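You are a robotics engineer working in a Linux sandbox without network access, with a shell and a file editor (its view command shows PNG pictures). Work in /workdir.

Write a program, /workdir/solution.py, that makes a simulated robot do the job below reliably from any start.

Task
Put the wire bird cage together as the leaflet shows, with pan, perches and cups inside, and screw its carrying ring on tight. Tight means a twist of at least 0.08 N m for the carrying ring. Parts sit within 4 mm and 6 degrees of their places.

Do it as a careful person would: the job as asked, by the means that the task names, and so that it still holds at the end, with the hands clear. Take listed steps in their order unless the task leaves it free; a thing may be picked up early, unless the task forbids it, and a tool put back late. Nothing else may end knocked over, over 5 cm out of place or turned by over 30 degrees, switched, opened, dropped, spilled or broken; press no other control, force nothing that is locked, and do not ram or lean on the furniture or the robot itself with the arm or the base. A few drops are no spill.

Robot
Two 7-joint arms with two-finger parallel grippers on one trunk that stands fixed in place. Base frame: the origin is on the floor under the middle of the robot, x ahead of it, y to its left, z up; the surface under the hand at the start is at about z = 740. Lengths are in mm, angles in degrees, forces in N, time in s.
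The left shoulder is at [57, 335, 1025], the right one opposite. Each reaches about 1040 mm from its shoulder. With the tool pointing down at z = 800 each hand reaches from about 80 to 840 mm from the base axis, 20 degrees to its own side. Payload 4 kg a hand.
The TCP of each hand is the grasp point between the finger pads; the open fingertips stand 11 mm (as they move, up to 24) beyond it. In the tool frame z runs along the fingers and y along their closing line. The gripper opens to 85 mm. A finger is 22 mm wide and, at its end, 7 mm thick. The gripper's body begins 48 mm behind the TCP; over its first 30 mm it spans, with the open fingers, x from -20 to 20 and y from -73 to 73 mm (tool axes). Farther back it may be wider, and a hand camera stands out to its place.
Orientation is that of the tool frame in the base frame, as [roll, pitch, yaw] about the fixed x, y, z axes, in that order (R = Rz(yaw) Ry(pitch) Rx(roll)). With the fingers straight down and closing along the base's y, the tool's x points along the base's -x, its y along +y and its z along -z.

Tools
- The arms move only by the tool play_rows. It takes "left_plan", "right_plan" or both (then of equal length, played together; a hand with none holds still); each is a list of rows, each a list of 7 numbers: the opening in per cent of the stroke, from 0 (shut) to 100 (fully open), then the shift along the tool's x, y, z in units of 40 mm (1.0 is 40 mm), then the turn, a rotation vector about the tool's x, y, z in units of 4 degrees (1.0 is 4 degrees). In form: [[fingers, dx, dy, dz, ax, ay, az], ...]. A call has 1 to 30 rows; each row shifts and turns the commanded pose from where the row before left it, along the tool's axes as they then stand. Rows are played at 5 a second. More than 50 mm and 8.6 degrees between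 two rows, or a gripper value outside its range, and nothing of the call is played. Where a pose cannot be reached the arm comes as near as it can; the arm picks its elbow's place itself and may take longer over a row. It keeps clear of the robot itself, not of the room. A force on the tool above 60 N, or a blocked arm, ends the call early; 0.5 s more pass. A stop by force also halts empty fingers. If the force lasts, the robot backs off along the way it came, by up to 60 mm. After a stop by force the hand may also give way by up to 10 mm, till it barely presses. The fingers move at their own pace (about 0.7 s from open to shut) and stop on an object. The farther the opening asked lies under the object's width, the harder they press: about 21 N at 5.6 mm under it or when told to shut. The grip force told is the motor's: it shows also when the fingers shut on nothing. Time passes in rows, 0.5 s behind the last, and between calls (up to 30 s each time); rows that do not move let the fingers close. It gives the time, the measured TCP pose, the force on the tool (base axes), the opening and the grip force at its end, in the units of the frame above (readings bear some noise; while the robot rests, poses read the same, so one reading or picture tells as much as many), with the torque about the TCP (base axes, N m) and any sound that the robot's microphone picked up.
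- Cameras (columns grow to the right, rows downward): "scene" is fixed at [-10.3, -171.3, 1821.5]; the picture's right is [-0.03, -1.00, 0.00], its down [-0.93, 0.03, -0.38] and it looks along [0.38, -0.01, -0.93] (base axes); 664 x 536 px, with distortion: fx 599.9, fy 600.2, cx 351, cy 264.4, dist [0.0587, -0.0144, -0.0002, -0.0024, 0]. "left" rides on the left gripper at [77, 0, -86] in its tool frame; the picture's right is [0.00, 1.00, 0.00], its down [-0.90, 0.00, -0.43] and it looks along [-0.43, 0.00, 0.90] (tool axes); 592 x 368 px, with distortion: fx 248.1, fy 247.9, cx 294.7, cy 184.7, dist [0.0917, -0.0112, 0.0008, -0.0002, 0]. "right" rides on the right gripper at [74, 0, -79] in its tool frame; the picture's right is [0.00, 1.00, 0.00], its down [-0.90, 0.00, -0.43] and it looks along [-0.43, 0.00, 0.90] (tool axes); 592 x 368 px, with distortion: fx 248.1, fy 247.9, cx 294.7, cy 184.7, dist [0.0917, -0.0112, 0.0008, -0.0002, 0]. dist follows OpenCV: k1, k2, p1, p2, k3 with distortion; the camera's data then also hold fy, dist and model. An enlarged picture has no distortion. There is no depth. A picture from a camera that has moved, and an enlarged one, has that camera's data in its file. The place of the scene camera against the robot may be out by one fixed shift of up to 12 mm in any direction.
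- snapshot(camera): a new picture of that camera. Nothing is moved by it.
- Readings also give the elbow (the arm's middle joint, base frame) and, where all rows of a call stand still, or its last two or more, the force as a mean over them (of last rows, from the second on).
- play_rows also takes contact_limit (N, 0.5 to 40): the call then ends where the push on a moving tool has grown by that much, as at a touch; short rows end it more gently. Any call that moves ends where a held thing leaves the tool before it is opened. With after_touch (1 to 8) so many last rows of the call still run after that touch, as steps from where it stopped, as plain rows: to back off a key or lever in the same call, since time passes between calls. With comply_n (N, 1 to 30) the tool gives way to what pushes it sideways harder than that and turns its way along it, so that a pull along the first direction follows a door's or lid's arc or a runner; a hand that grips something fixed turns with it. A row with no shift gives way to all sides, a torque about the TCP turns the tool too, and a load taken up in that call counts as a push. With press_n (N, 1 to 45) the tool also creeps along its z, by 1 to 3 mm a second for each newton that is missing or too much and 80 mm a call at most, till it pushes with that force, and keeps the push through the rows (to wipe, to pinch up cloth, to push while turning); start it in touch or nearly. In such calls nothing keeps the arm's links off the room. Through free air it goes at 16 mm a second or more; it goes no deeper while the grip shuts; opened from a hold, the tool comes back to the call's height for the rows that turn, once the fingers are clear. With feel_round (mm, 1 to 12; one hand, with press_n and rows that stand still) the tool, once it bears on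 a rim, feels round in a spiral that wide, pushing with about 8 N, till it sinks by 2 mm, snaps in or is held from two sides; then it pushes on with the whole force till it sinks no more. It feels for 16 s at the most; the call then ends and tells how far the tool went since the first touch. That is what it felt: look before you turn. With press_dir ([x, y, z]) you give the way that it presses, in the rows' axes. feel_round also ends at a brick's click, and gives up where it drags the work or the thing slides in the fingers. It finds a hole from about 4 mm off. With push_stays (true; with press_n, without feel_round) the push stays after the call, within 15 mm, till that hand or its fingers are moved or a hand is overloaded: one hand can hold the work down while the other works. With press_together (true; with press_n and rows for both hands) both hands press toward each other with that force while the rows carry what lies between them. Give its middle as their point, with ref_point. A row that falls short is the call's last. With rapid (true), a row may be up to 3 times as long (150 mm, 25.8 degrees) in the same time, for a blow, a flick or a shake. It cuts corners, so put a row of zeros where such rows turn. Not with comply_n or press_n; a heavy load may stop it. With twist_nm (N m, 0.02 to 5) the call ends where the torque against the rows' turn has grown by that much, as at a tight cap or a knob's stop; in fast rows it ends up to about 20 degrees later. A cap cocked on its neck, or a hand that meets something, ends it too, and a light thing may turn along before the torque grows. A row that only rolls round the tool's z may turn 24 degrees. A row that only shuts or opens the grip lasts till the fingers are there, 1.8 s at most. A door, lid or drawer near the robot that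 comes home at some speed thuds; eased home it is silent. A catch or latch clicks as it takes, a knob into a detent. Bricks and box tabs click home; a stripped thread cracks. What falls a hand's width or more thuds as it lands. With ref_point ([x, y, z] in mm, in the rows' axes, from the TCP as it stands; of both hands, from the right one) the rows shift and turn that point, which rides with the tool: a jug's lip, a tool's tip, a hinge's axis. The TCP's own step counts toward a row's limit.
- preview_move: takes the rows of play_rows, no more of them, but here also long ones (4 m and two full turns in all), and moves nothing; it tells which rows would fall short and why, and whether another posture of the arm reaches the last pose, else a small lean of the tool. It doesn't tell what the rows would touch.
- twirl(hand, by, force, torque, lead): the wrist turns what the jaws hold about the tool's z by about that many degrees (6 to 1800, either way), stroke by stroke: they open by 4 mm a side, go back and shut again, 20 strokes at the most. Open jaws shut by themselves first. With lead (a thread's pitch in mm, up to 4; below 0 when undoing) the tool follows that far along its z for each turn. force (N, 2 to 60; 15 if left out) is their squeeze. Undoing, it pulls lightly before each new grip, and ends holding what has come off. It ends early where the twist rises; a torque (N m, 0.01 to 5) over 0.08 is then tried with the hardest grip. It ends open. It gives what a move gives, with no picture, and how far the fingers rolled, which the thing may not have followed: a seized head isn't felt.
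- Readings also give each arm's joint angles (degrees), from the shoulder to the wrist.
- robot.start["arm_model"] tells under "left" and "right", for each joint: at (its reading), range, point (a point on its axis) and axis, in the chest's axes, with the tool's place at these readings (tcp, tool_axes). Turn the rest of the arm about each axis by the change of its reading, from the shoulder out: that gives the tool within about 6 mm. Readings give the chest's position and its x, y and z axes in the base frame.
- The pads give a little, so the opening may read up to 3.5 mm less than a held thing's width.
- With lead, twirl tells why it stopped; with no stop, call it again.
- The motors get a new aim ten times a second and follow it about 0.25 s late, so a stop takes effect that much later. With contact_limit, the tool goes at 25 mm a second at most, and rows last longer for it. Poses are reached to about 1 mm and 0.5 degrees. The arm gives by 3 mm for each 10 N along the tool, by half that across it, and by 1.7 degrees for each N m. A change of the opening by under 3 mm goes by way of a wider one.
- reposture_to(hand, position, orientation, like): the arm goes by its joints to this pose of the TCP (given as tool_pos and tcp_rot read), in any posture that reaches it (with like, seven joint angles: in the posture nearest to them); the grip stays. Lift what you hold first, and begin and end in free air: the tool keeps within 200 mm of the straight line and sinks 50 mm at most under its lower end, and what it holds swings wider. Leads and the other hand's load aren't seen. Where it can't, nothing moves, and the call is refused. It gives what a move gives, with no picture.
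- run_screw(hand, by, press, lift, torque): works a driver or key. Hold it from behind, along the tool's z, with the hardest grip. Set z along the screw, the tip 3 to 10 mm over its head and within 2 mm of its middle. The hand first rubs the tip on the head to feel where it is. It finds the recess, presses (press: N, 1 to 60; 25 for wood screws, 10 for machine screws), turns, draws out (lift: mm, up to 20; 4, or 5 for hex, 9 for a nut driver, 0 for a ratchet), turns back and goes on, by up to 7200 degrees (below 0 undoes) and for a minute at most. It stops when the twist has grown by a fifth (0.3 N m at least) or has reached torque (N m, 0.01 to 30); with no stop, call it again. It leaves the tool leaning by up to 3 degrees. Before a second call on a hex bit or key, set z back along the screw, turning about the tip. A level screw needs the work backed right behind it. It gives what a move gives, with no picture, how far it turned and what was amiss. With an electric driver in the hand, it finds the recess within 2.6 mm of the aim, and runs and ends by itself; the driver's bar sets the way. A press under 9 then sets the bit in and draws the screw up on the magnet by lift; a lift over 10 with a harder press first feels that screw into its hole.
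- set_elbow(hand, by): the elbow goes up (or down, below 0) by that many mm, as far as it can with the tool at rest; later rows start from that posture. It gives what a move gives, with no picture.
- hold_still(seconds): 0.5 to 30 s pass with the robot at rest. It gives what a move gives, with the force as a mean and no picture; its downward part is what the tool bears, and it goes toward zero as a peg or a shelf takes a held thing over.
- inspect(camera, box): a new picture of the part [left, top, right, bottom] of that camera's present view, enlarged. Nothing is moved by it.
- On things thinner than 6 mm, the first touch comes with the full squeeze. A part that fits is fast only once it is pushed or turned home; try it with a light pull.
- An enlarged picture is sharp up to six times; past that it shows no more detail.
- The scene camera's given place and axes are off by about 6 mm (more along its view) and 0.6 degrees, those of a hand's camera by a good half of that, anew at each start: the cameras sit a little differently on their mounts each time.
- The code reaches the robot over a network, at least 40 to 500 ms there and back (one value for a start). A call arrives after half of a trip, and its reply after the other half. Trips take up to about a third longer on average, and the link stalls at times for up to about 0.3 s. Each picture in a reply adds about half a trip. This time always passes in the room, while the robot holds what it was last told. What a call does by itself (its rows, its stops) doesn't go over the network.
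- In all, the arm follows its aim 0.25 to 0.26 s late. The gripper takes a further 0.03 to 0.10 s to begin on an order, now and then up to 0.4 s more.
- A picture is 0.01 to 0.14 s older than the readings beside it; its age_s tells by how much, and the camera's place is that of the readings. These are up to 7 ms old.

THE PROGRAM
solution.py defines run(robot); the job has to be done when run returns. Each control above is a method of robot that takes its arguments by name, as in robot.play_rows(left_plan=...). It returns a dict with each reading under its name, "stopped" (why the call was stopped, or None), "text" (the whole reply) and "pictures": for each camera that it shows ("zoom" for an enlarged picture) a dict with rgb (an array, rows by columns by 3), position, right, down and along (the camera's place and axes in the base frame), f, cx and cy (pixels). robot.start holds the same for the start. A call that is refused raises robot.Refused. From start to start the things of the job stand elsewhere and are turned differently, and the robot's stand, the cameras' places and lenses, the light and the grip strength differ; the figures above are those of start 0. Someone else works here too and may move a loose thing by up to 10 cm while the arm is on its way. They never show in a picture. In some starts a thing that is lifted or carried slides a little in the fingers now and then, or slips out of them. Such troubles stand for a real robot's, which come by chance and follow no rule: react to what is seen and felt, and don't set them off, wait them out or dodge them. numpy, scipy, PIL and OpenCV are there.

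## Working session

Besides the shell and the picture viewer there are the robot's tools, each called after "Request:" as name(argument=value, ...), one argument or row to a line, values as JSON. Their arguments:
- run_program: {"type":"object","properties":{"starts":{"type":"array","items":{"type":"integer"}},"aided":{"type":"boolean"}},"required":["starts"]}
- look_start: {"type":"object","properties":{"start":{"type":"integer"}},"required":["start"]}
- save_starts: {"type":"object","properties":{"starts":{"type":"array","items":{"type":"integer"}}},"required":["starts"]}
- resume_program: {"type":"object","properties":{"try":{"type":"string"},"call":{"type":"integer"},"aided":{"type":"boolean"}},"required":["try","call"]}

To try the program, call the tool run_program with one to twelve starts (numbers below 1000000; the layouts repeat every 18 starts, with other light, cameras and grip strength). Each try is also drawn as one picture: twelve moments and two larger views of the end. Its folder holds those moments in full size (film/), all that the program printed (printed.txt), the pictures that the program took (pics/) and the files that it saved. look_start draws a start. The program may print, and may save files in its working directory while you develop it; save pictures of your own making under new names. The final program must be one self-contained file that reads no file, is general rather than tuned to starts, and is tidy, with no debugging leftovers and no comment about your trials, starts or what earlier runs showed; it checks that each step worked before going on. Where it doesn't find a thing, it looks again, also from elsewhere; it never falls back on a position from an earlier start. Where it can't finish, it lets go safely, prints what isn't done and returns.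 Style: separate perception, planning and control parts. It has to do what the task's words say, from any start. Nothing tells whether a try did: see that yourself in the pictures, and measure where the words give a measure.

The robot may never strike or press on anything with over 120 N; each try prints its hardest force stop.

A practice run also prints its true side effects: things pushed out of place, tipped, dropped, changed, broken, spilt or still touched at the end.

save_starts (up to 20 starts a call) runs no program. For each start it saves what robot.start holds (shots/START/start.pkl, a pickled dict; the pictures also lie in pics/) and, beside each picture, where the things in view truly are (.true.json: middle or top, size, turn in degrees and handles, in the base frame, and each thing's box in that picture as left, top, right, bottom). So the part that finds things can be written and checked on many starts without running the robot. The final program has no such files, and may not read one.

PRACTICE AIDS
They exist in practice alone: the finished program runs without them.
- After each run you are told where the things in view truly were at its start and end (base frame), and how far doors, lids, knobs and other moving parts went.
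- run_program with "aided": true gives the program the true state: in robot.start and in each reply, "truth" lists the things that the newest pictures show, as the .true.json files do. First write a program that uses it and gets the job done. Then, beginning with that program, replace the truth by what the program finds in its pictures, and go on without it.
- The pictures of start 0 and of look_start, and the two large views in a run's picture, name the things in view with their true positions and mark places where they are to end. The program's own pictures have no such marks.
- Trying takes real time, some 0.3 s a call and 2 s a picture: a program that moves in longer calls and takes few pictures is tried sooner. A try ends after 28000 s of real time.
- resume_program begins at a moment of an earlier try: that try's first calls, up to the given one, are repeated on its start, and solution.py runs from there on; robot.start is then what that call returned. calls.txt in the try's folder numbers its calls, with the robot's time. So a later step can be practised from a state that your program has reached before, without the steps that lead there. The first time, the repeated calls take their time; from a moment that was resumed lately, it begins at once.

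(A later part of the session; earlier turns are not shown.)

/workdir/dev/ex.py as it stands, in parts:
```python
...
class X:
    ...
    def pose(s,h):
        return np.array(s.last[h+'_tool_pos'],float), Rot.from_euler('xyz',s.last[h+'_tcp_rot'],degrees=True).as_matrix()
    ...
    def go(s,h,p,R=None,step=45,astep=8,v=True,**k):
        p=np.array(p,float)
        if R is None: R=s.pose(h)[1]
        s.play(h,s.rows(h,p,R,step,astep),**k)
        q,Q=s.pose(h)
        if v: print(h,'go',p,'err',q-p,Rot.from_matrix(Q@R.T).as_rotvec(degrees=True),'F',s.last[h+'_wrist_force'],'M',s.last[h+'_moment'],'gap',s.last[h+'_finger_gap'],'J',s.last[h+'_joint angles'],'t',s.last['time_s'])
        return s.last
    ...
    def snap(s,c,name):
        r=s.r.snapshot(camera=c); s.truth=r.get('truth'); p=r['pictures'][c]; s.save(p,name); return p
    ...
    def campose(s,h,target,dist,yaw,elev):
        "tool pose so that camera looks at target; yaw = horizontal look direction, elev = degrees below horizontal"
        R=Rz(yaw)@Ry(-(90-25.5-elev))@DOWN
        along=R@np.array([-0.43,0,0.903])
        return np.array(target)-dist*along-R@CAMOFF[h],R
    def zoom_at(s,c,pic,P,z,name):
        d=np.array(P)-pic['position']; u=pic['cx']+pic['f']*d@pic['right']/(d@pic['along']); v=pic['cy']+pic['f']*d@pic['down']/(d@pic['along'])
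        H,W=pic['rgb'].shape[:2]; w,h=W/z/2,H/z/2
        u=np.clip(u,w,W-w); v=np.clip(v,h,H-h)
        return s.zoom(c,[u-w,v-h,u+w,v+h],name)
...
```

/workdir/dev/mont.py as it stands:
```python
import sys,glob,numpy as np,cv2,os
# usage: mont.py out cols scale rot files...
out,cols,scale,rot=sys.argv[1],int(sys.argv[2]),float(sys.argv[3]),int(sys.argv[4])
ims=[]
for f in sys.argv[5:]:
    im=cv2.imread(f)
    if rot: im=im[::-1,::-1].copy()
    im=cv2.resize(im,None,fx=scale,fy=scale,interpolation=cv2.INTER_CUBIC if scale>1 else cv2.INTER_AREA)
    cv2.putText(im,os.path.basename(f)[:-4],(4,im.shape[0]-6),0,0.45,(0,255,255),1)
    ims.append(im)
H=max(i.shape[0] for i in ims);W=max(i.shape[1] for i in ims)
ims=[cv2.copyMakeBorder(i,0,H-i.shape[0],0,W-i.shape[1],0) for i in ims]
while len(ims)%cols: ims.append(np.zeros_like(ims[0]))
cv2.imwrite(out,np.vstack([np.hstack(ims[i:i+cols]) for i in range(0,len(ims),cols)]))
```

View /workdir/view/a.png

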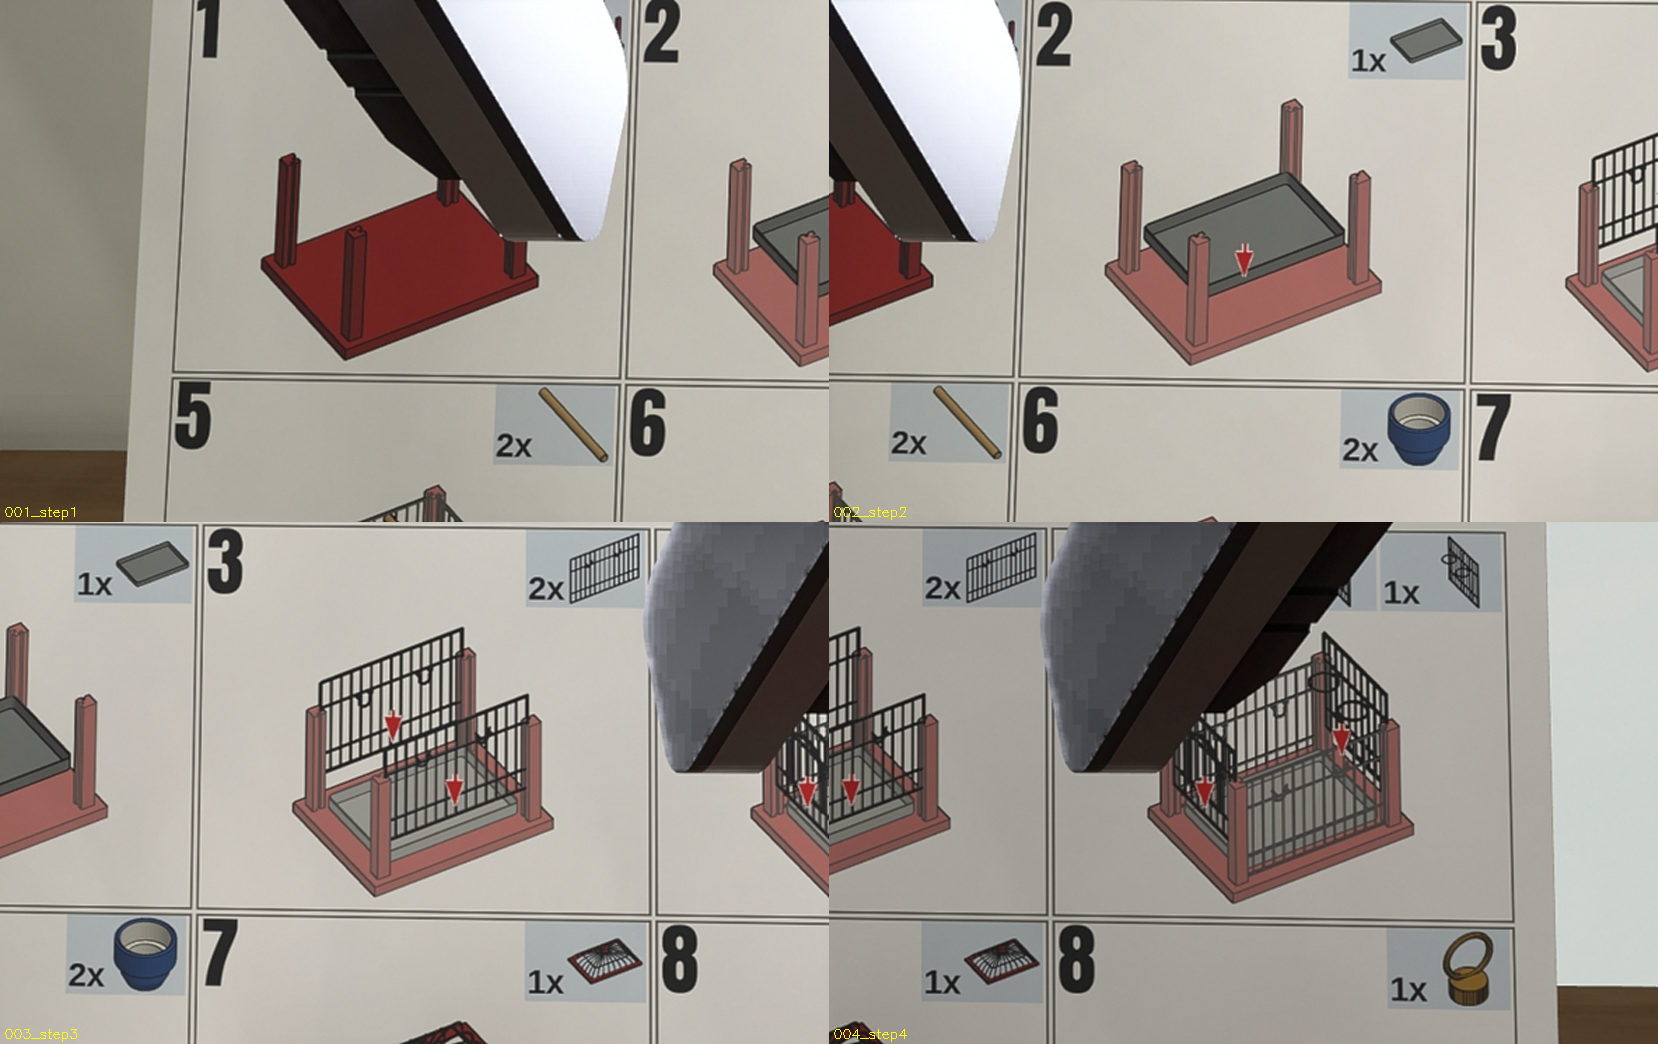

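View /workdir/view/b.png

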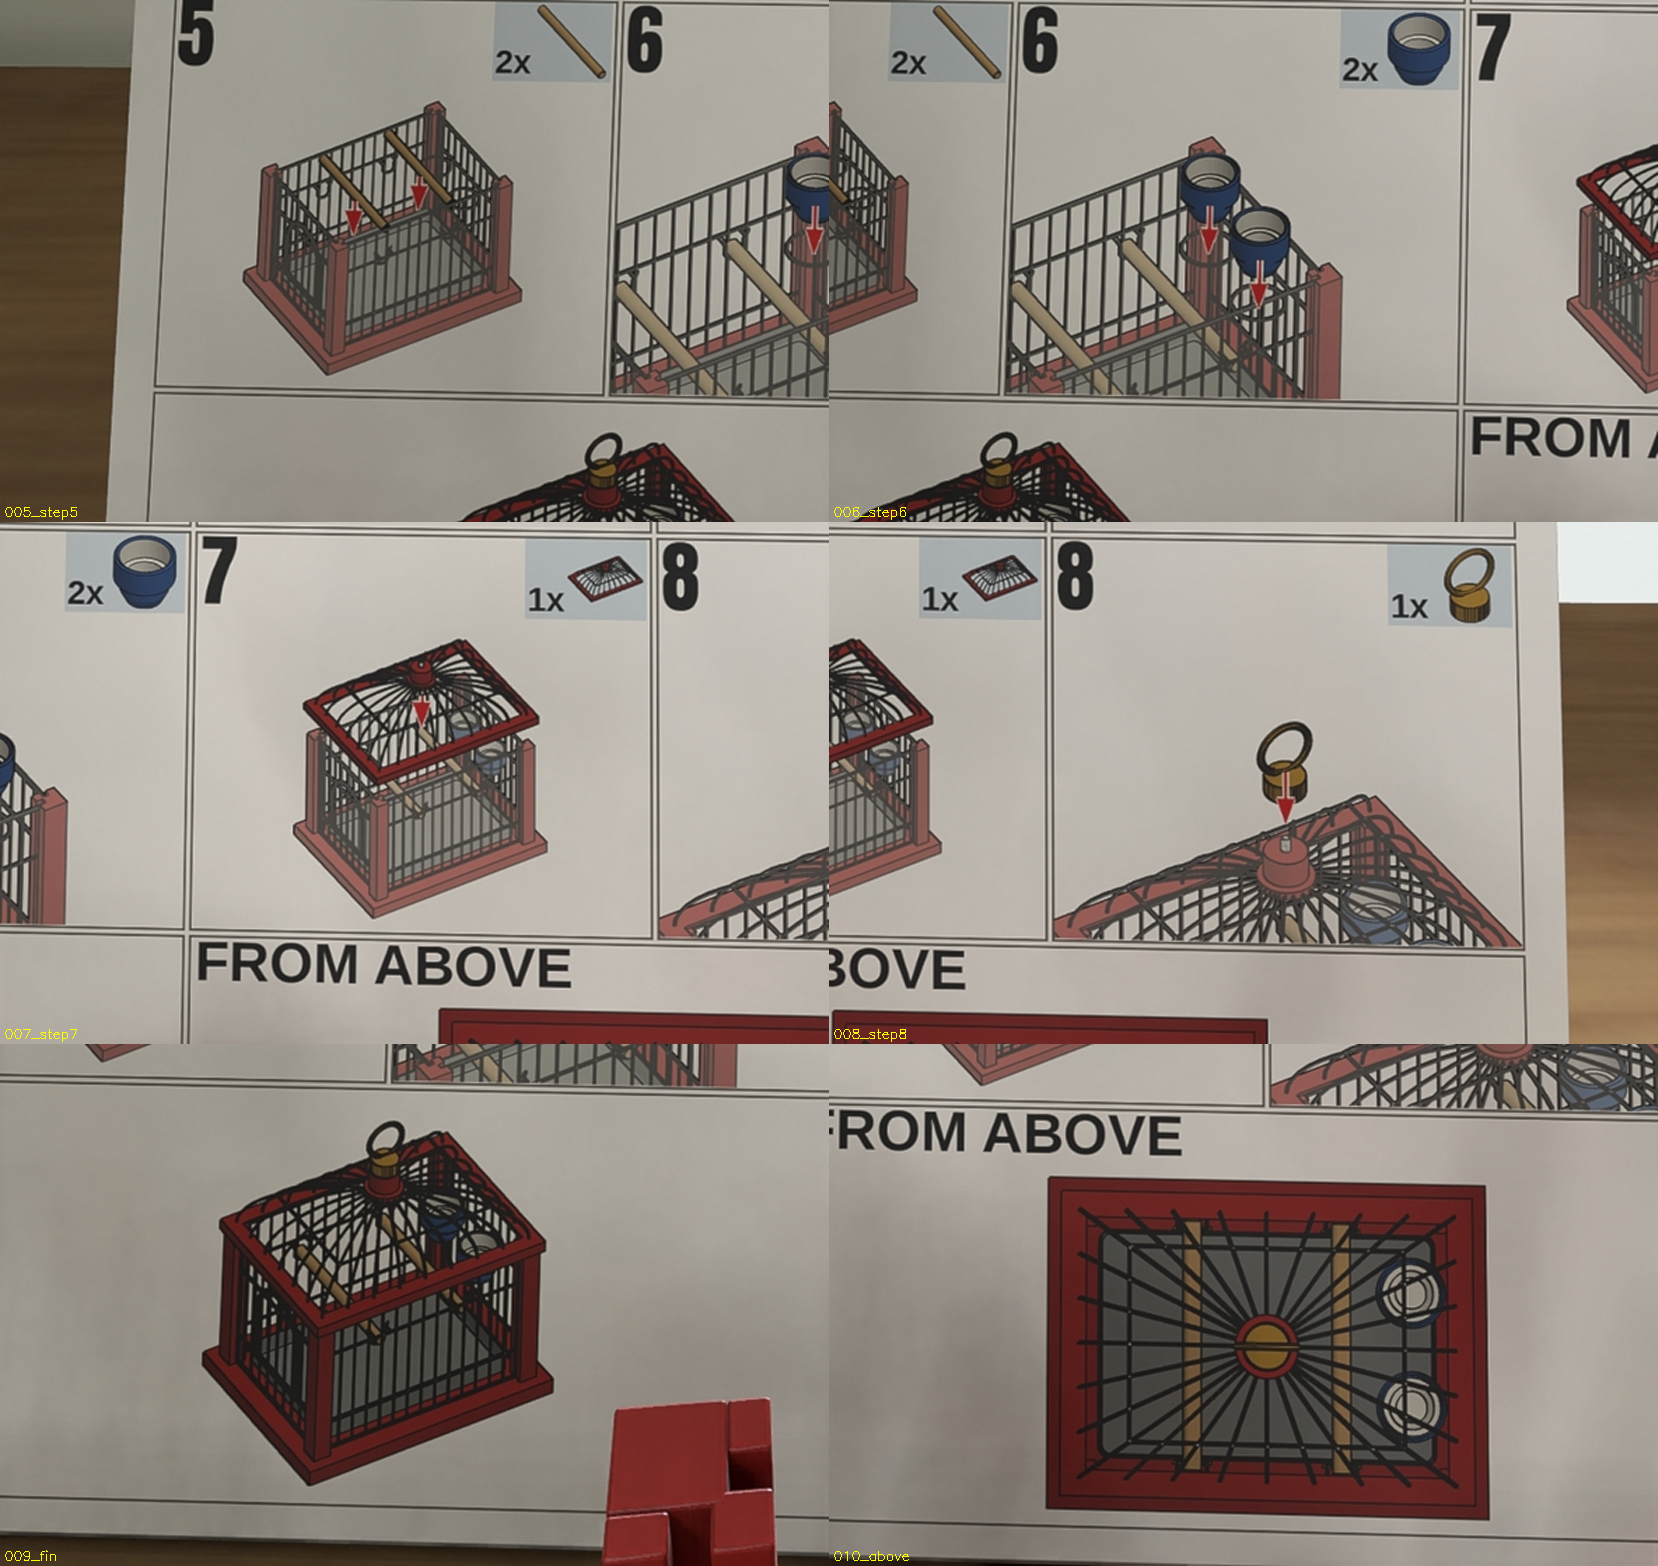

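```bash
cd /workdir && cat > dev/e2.py <<'E'
def run(robot):
    x=X(robot); h='right'
    def look(h,T,d,yaw,el,name,zs=(),hi=None):
        p,R=x.campose(h,T,d,yaw,el)
        if hi:
            q=x.pose(h)[0]; x.go(h,[q[0],q[1],max(hi,q[2])],v=False); x.go(h,[p[0],p[1],max(hi,p[2])],R,v=False)
        x.go(h,p,R); pic=x.snap(h,name)
        for i,(P,z) in enumerate(zs): x.zoom_at(h,pic,P,z,name+f'_z{i}')
    B=np.array([461,-170,0.])
    posts=[B+[a*70,b*100,896] for a in(-1,1) for b in (-1,1)]
    look(h,B+[0,0,850],260,0,88,'basetop',[(B+[0,0,830],1.5)]+[(p,6) for p in posts],hi=1000)
    look(h,posts[2],170,0,88,'post',[(posts[2],6)])
    look(h,B+[0,0,830],330,0,55,'baseobl',[(B+[0,0,830],2),(posts[2],6),(posts[2]-[0,0,140],6)])
    Rf=np.array([519,-426,790.])
    look(h,Rf,230,0,88,'rooftop',[(Rf,1.6),(Rf+[0,0,35],6),(Rf+[-70,100,-30],5)],hi=980)
    look(h,Rf,260,0,35,'roofside',[(Rf,1.8),(Rf+[0,0,35],6),(Rf+[-70,100,-30],5)])
    G=np.array([494,-698,765.])
    look(h,G,170,0,88,'ringtop',[(G,4)],hi=950)
    look(h,G,200,-20,40,'ringside',[(G,4)])
    look(h,G,200,-80,40,'ringside2',[(G,4)])
    C=np.array([316,-656,756.])
    look(h,C,170,-30,88,'cuptop',[(C,4),([264,-584,757],4)],hi=950)
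    look(h,C,200,-60,45,'cupside',[(C,4),([264,-584,757],4)])
    P=np.array([328,-378,758.])
    look(h,P,220,0,88,'pantop',[(P,1.6),(P+[80,50,0],5)],hi=950)
    look(h,P,220,0,55,'panside',[(P,1.6),(P+[80,50,0],5)])
    h='left'
    W=np.array([322,177,819.])
    look(h,[440,140,800],330,0,80,'racktop',[([440,140,800],1.3)],hi=1020)
    look(h,W,300,-5,50,'door',[(W,2.2)])
    W=np.array([418,169,830.])
    look(h,W,240,-5,88,'ringedtop',[(W,2.5)],hi=1020)
    W=np.array([530,160,830.])
    look(h,W,240,-5,88,'longtop',[(W,1.8)],hi=1020)
    W=np.array([341,46,764.])
    look(h,W,290,-5,88,'perchtop',[(W,2)],hi=1020)
    W=np.array([440,160,810.])
    look(h,W,350,-95,40,'rackside',[(W,1.6),([322,177,760],6),([495,162,850],5),([341,46,764],4)],hi=1020)
E
cat dev/ex.py dev/e2.py > solution.py
```

```text
(no output)
```

Request:
run_program(
  starts=[16],
  aided=true,
)

```text
start 16: the program ran to its end; ended at 73 s after 91 calls; force stops 0; side effects: none; picture: runs/005_start16/film.png
truly, at the start (base frame, mm): cage base middle [461.0, -170.0, 818.0], turned -90.0 degrees; tin pan middle [328.0, -378.0, 758.0], turned -177.0 degrees; cage roof middle [519.0, -426.0, 791.0], turned -89.0 degrees; long cage wall middle [565.0, 156.0, 819.0], turned -95.0 degrees; long cage wall middle [495.0, 162.0, 819.0], turned -95.0 degrees; ringed cage wall middle [418.0, 169.0, 817.0], turned -95.0 degrees; cage door wall middle [322.0, 177.0, 819.0], turned -95.0 degrees; wooden perch middle [343.0, 68.0, 764.0], turned -95.0 degrees; blue feed cup middle [264.0, -584.0, 757.0], turned -107.0 degrees; wooden perch middle [340.0, 25.0, 764.0], turned -95.0 degrees; blue feed cup middle [316.0, -656.0, 756.0], turned 84.0 degrees; carrying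 ring middle [494.0, -698.0, 765.0], turned -4.0 degrees; leaflet middle [745.0, -138.0, 873.0], turned -88.0 degrees; parts board middle [429.0, 133.0, 755.0], turned -95.0 degrees; parts board middle [445.0, -453.0, 744.0], turned -89.0 degrees
truly, at the end (base frame, mm): cage base middle [461.0, -170.0, 818.0], turned -90.0 degrees; tin pan middle [328.0, -378.0, 758.0], turned -177.0 degrees; cage roof middle [519.0, -426.0, 791.0], turned -89.0 degrees; long cage wall middle [565.0, 156.0, 819.0], turned -95.0 degrees; long cage wall middle [495.0, 162.0, 819.0], turned -95.0 degrees; ringed cage wall middle [418.0, 169.0, 817.0], turned -95.0 degrees; cage door wall middle [322.0, 177.0, 819.0], turned -95.0 degrees; wooden perch middle [343.0, 68.0, 764.0], turned -95.0 degrees; blue feed cup middle [264.0, -584.0, 757.0], turned -107.0 degrees; wooden perch middle [340.0, 25.0, 764.0], turned -95.0 degrees; blue feed cup middle [316.0, -656.0, 756.0], turned 84.0 degrees; carrying ring middle [494.0, -698.0, 765.0], turned -4.0 degrees; parts board middle [445.0, -453.0, 744.0], turned -89.0 degrees; parts board middle [429.0, 133.0, 755.0], turned -95.0 degrees
2.39  3.2   0.13] [-0.17 -0.2  -0.3 ] F [0.2, -0.8, 0.4] M [0.0, -0.03, 0.06] gap 85.1 J [-82.9, 18.4, -68.9, 140.0, 62.2, 9.0, 139.3] t 18.8
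right go [ 524.54 -698.    832.97] err [-20.14  51.9  107.83] [  0.  -10.2  -0. ] F [0.0, -0.9, -0.3] M [0.02, -0.02, -0.01] gap 85.1 J [-56.0, 71.9, -95.0, 57.4, 76.2, 117.0, 176.0] t 24.8
right go [ 444.15 -679.86  852.48] err [-1.85  2.36  0.42] [-0.38  0.03 -0.37] F [-0.3, 0.0, 0.1] M [-0.02, -0.01, 0.0] gap 85.1 J [-92.1, 81.3, -100.2, 111.7, 94.7, 77.9, 137.9] t 27.3
right go [ 484.79 -645.75  852.48] err [-0.49  1.35 -0.48] [-0.03  0.18  0.12] F [1.3, 1.2, -0.1] M [-0.08, 0.02, -0.05] gap 85.1 J [-66.6, 73.5, -89.5, 103.1, 96.0, 96.6, 64.9] t 30.2
right go [ 342.45 -671.27  823.97] err [-3.15  0.97 -1.17] [-0.4   0.23 -0.1 ] F [0.5, 0.4, 0.7] M [0.0, -0.01, 0.01] gap 85.1 J [-77.3, 71.6, -74.1, 79.6, 58.2, 99.6, 152.4] t 36.3
right go [ 293.39 -616.83  847.77] err [-0.79 -1.77  0.13] [0.22 0.02 0.13] F [-0.9, 0.5, -0.1] M [-0.02, -0.01, -0.01] gap 85.1 J [-99.3, 46.0, -78.0, 134.2, 84.9, 52.7, 85.3] t 39.4
right go [ 356.82 -378.    875.95] err [-1.22  1.4   3.15] [-0.  -0.3 -0.1] F [0.2, 0.7, 0.0] M [0.03, 0.03, 0.0] gap 85.1 J [-49.5, 58.0, -79.0, 106.0, 43.6, 88.3, 134.1] t 45.7
right go [ 287.93 -378.    872.62] err [ 0.47 -2.   -0.82] [-0.49 -0.1   0.52] F [0.4, -0.2, -0.1] M [0.04, -0.03, 0.01] gap 85.1 J [-78.9, 45.0, -101.8, 144.4, 62.8, 56.6, 114.9] t 48.1
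left go [ 434.11  140.   1021.62] err [ 0.69  0.6  -0.42] [-0.29  0.2  -0.02] F [-0.4, 0.0, 0.0] M [0.0, -0.01, 0.04] gap 85.0 J [5.7, 29.9, -27.6, 77.0, 5.0, 89.5, 147.8] t 51.4
left go [225.73 185.42 984.99] err [-0.43  2.48  2.61] [ 0.06 -0.41  0.03] F [-0.5, -0.4, 0.5] M [0.03, 0.02, -0.05] gap 85.0 J [5.7, -21.1, -33.3, 132.4, -3.9, 53.0, 148.6] t 53.7
left go [445.99 166.55 960.33] err [ 0.71 -0.75 -1.13] [0.03 0.4  0.1 ] F [0.0, 0.0, 0.1] M [0.0, 0.0, 0.01] gap 85.0 J [6.1, 38.8, -23.1, 75.4, 5.4, 90.7, 156.6] t 57.7
left go [557.99 157.55 960.33] err [ 0.41  0.05 -0.43] [0.02 0.2  0.1 ] F [0.1, -0.5, 0.8] M [0.0, -0.05, 0.0] gap 85.0 J [11.1, 54.1, -16.0, 42.9, 5.9, 106.9, 162.3] t 61.6
left go [367.28  43.7  944.3 ] err [-0.58  2.5  -2.3 ] [0.02 0.2  0.  ] F [-0.4, -0.5, -0.7] M [0.03, 0.0, 0.03] gap 85.0 J [22.0, 37.1, -21.0, 81.5, -1.3, 82.8, 144.2] t 65.9
left go [454.14 321.66 988.86] err [-19.94 -58.86  32.84] [ 8.73  7.13 17.76] F [0.5, 0.2, 0.1] M [0.03, -0.02, -0.02] gap 85.0 J [-33.1, 80.4, -136.0, 97.4, 62.4, 117.5, 175.2] t 71.9
```

```bash
cd /workdir && R=runs/005_start16; head -8 $R/printed.txt; ls $R/*.png | xargs -n1 basename | tr '\n' ' '; python3 dev/mont.py view/a.png 3 1.1 1 $R/00[0-9]*.png $R/01[01]*.png;  python3 dev/mont.py view/b.png 3 1.1 1 $R/01[2-9]*.png $R/02[0-3]*.png
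```

```text
right go [ 488.45 -170.   1007.93] err [-1.15  1.7   0.07] [-0.09 -0.1  -0.06] F [0.4, 0.7, 0.0] M [-0.04, -0.05, 0.01] gap 85.1 J [-1.5, 44.7, -40.6, 60.9, 14.6, 102.7, 145.9] t 2.9
right go [ 561.54 -270.    963.97] err [-3.04  3.5  -1.17] [0.  0.1 0. ] F [-0.3, -1.4, 0.8] M [-0.01, -0.01, 0.01] gap 85.1 J [-7.7, 53.5, -37.6, 50.4, 21.2, 105.7, 158.8] t 6.8
right go [ 357.89 -170.   1034.78] err [ 3.51 -5.6   0.52] [-0.1   0.   -0.02] F [-0.6, -0.1, -0.5] M [0.01, -0.03, -0.02] gap 85.1 J [-19.6, 1.6, -51.5, 108.5, 7.1, 62.6, 145.3] t 10.0
right go [ 547.48 -426.    917.95] err [-1.28 -3.   -0.05] [-0.18  0.1   0.08] F [0.6, 0.9, 0.4] M [0.0, 0.0, -0.01] gap 85.1 J [-22.8, 53.6, -33.5, 57.8, 25.0, 98.9, 174.1] t 15.4
right go [ 409.39 -426.    906.97] err [-2.39  3.2   0.13] [-0.17 -0.2  -0.3 ] F [0.2, -0.8, 0.4] M [0.0, -0.03, 0.06] gap 85.1 J [-82.9, 18.4, -68.9, 140.0, 62.2, 9.0, 139.3] t 18.8
right go [ 524.54 -698.    832.97] err [-20.14  51.9  107.83] [  0.  -10.2  -0. ] F [0.0, -0.9, -0.3] M [0.02, -0.02, -0.01] gap 85.1 J [-56.0, 71.9, -95.0, 57.4, 76.2, 117.0, 176.0] t 24.8
right go [ 444.15 -679.86  852.48] err [-1.85  2.36  0.42] [-0.38  0.03 -0.37] F [-0.3, 0.0, 0.1] M [-0.02, -0.01, 0.0] gap 85.1 J [-92.1, 81.3, -100.2, 111.7, 94.7, 77.9, 137.9] t 27.3
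right go [ 484.79 -645.75  852.48] err [-0.49  1.35 -0.48] [-0.03  0.18  0.12] F [1.3, 1.2, -0.1] M [-0.08, 0.02, -0.05] gap 85.1 J [-66.6, 73.5, -89.5, 103.1, 96.0, 96.6, 64.9] t 30.2
000_basetop.png 001_basetop_z0.png 002_basetop_z1.png 003_basetop_z2.png 004_basetop_z3.png 005_basetop_z4.png 006_post.png 007_post_z0.png 008_baseobl.png 009_baseobl_z0.png 010_baseobl_z1.png 011_baseobl_z2.png 012_rooftop.png 013_rooftop_z0.png 014_rooftop_z1.png 015_rooftop_z2.png 016_roofside.png 017_roofside_z0.png 018_roofside_z1.png 019_roofside_z2.png 020_ringtop.png 021_ringtop_z0.png 022_ringside.png 023_ringside_z0.png 024_ringside2.png 025_ringside2_z0.png 026_cuptop.png 027_cuptop_z0.png 028_cuptop_z1.png 029_cupside.png 030_cupside_z0.png 031_cupside_z1.png 032_pantop.png 033_pantop_z0.png 034_pantop_z1.png 035_panside.png 036_panside_z0.png 037_panside_z1.png 038_racktop.png 039_racktop_z0.png 040_door.png 041_door_z0.png 042_ringedtop.png 043_ringedtop_z0.png 044_longtop.png 045_longtop_z0.png 046_perchtop.png 047_perchtop_z0.png 048_rackside.png 049_rackside_z0.png 050_rackside_z1.png 051_rackside_z2.png 052_rackside_z3.png film.png 
```

View /workdir/view/a.png

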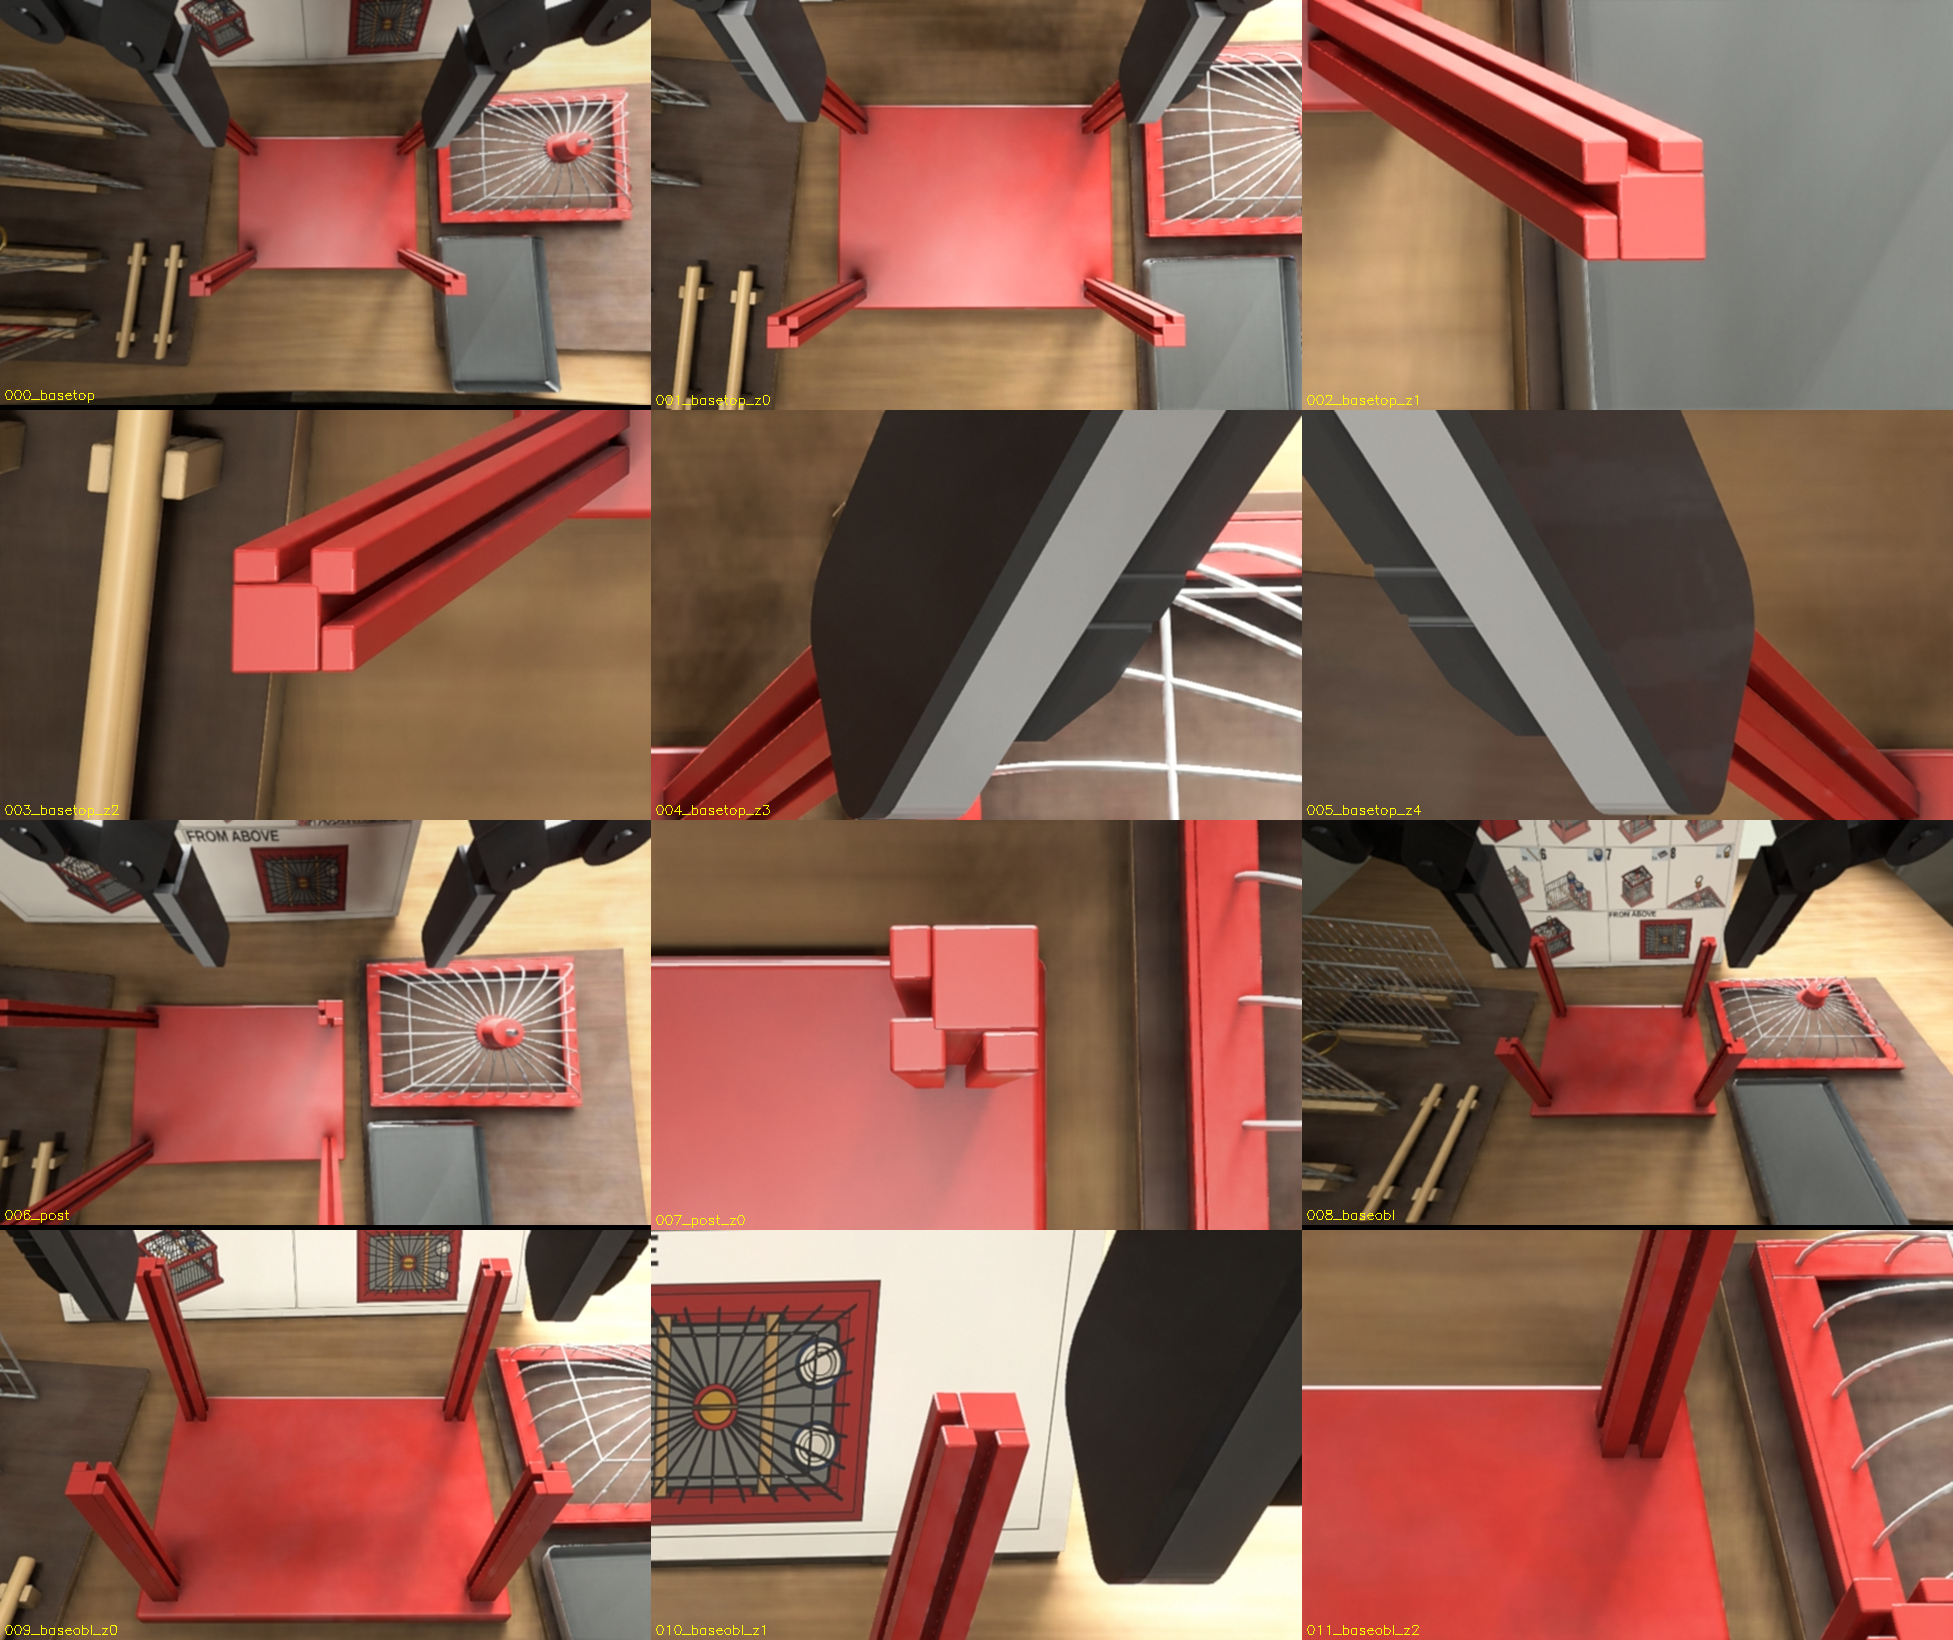

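View /workdir/view/b.png

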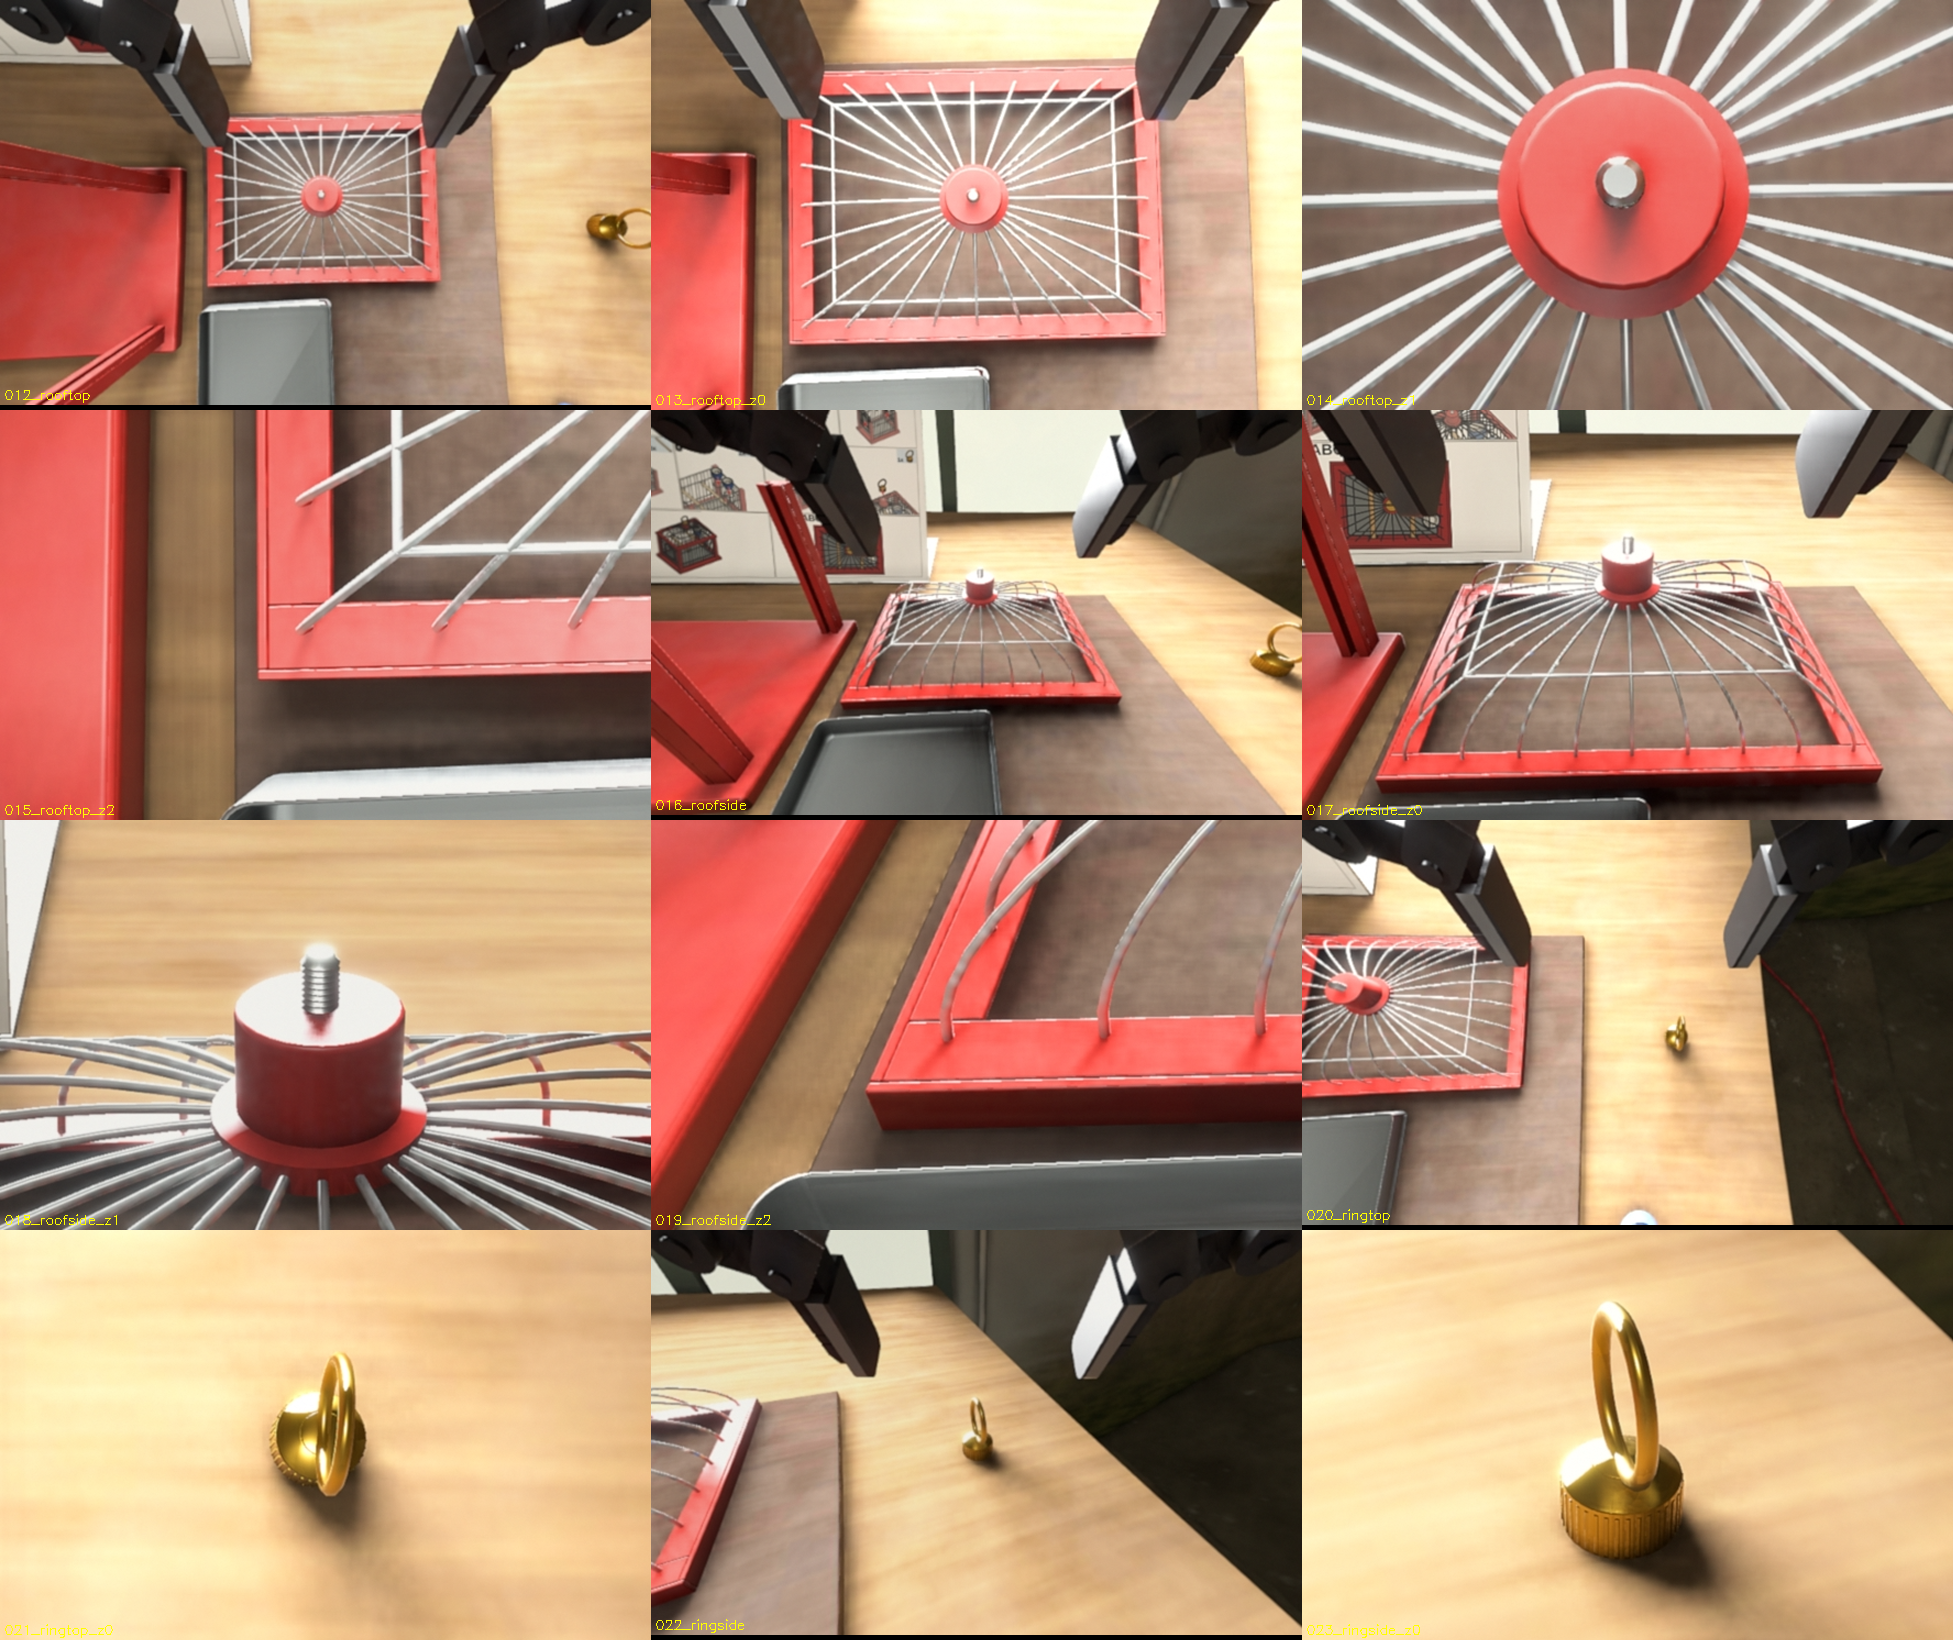

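```bash
cd /workdir && R=runs/005_start16; python3 dev/mont.py view/a.png 3 1.1 1 $R/025*.png $R/027*.png $R/028*.png $R/030*.png $R/031*.png $R/033*.png $R/034*.png $R/036*.png $R/037*.png;  python3 dev/mont.py view/b.png 3 1.1 1 $R/039*.png $R/04[01357]*.png $R/04[89]*.png $R/05*.png
```

```text
(no output)
```

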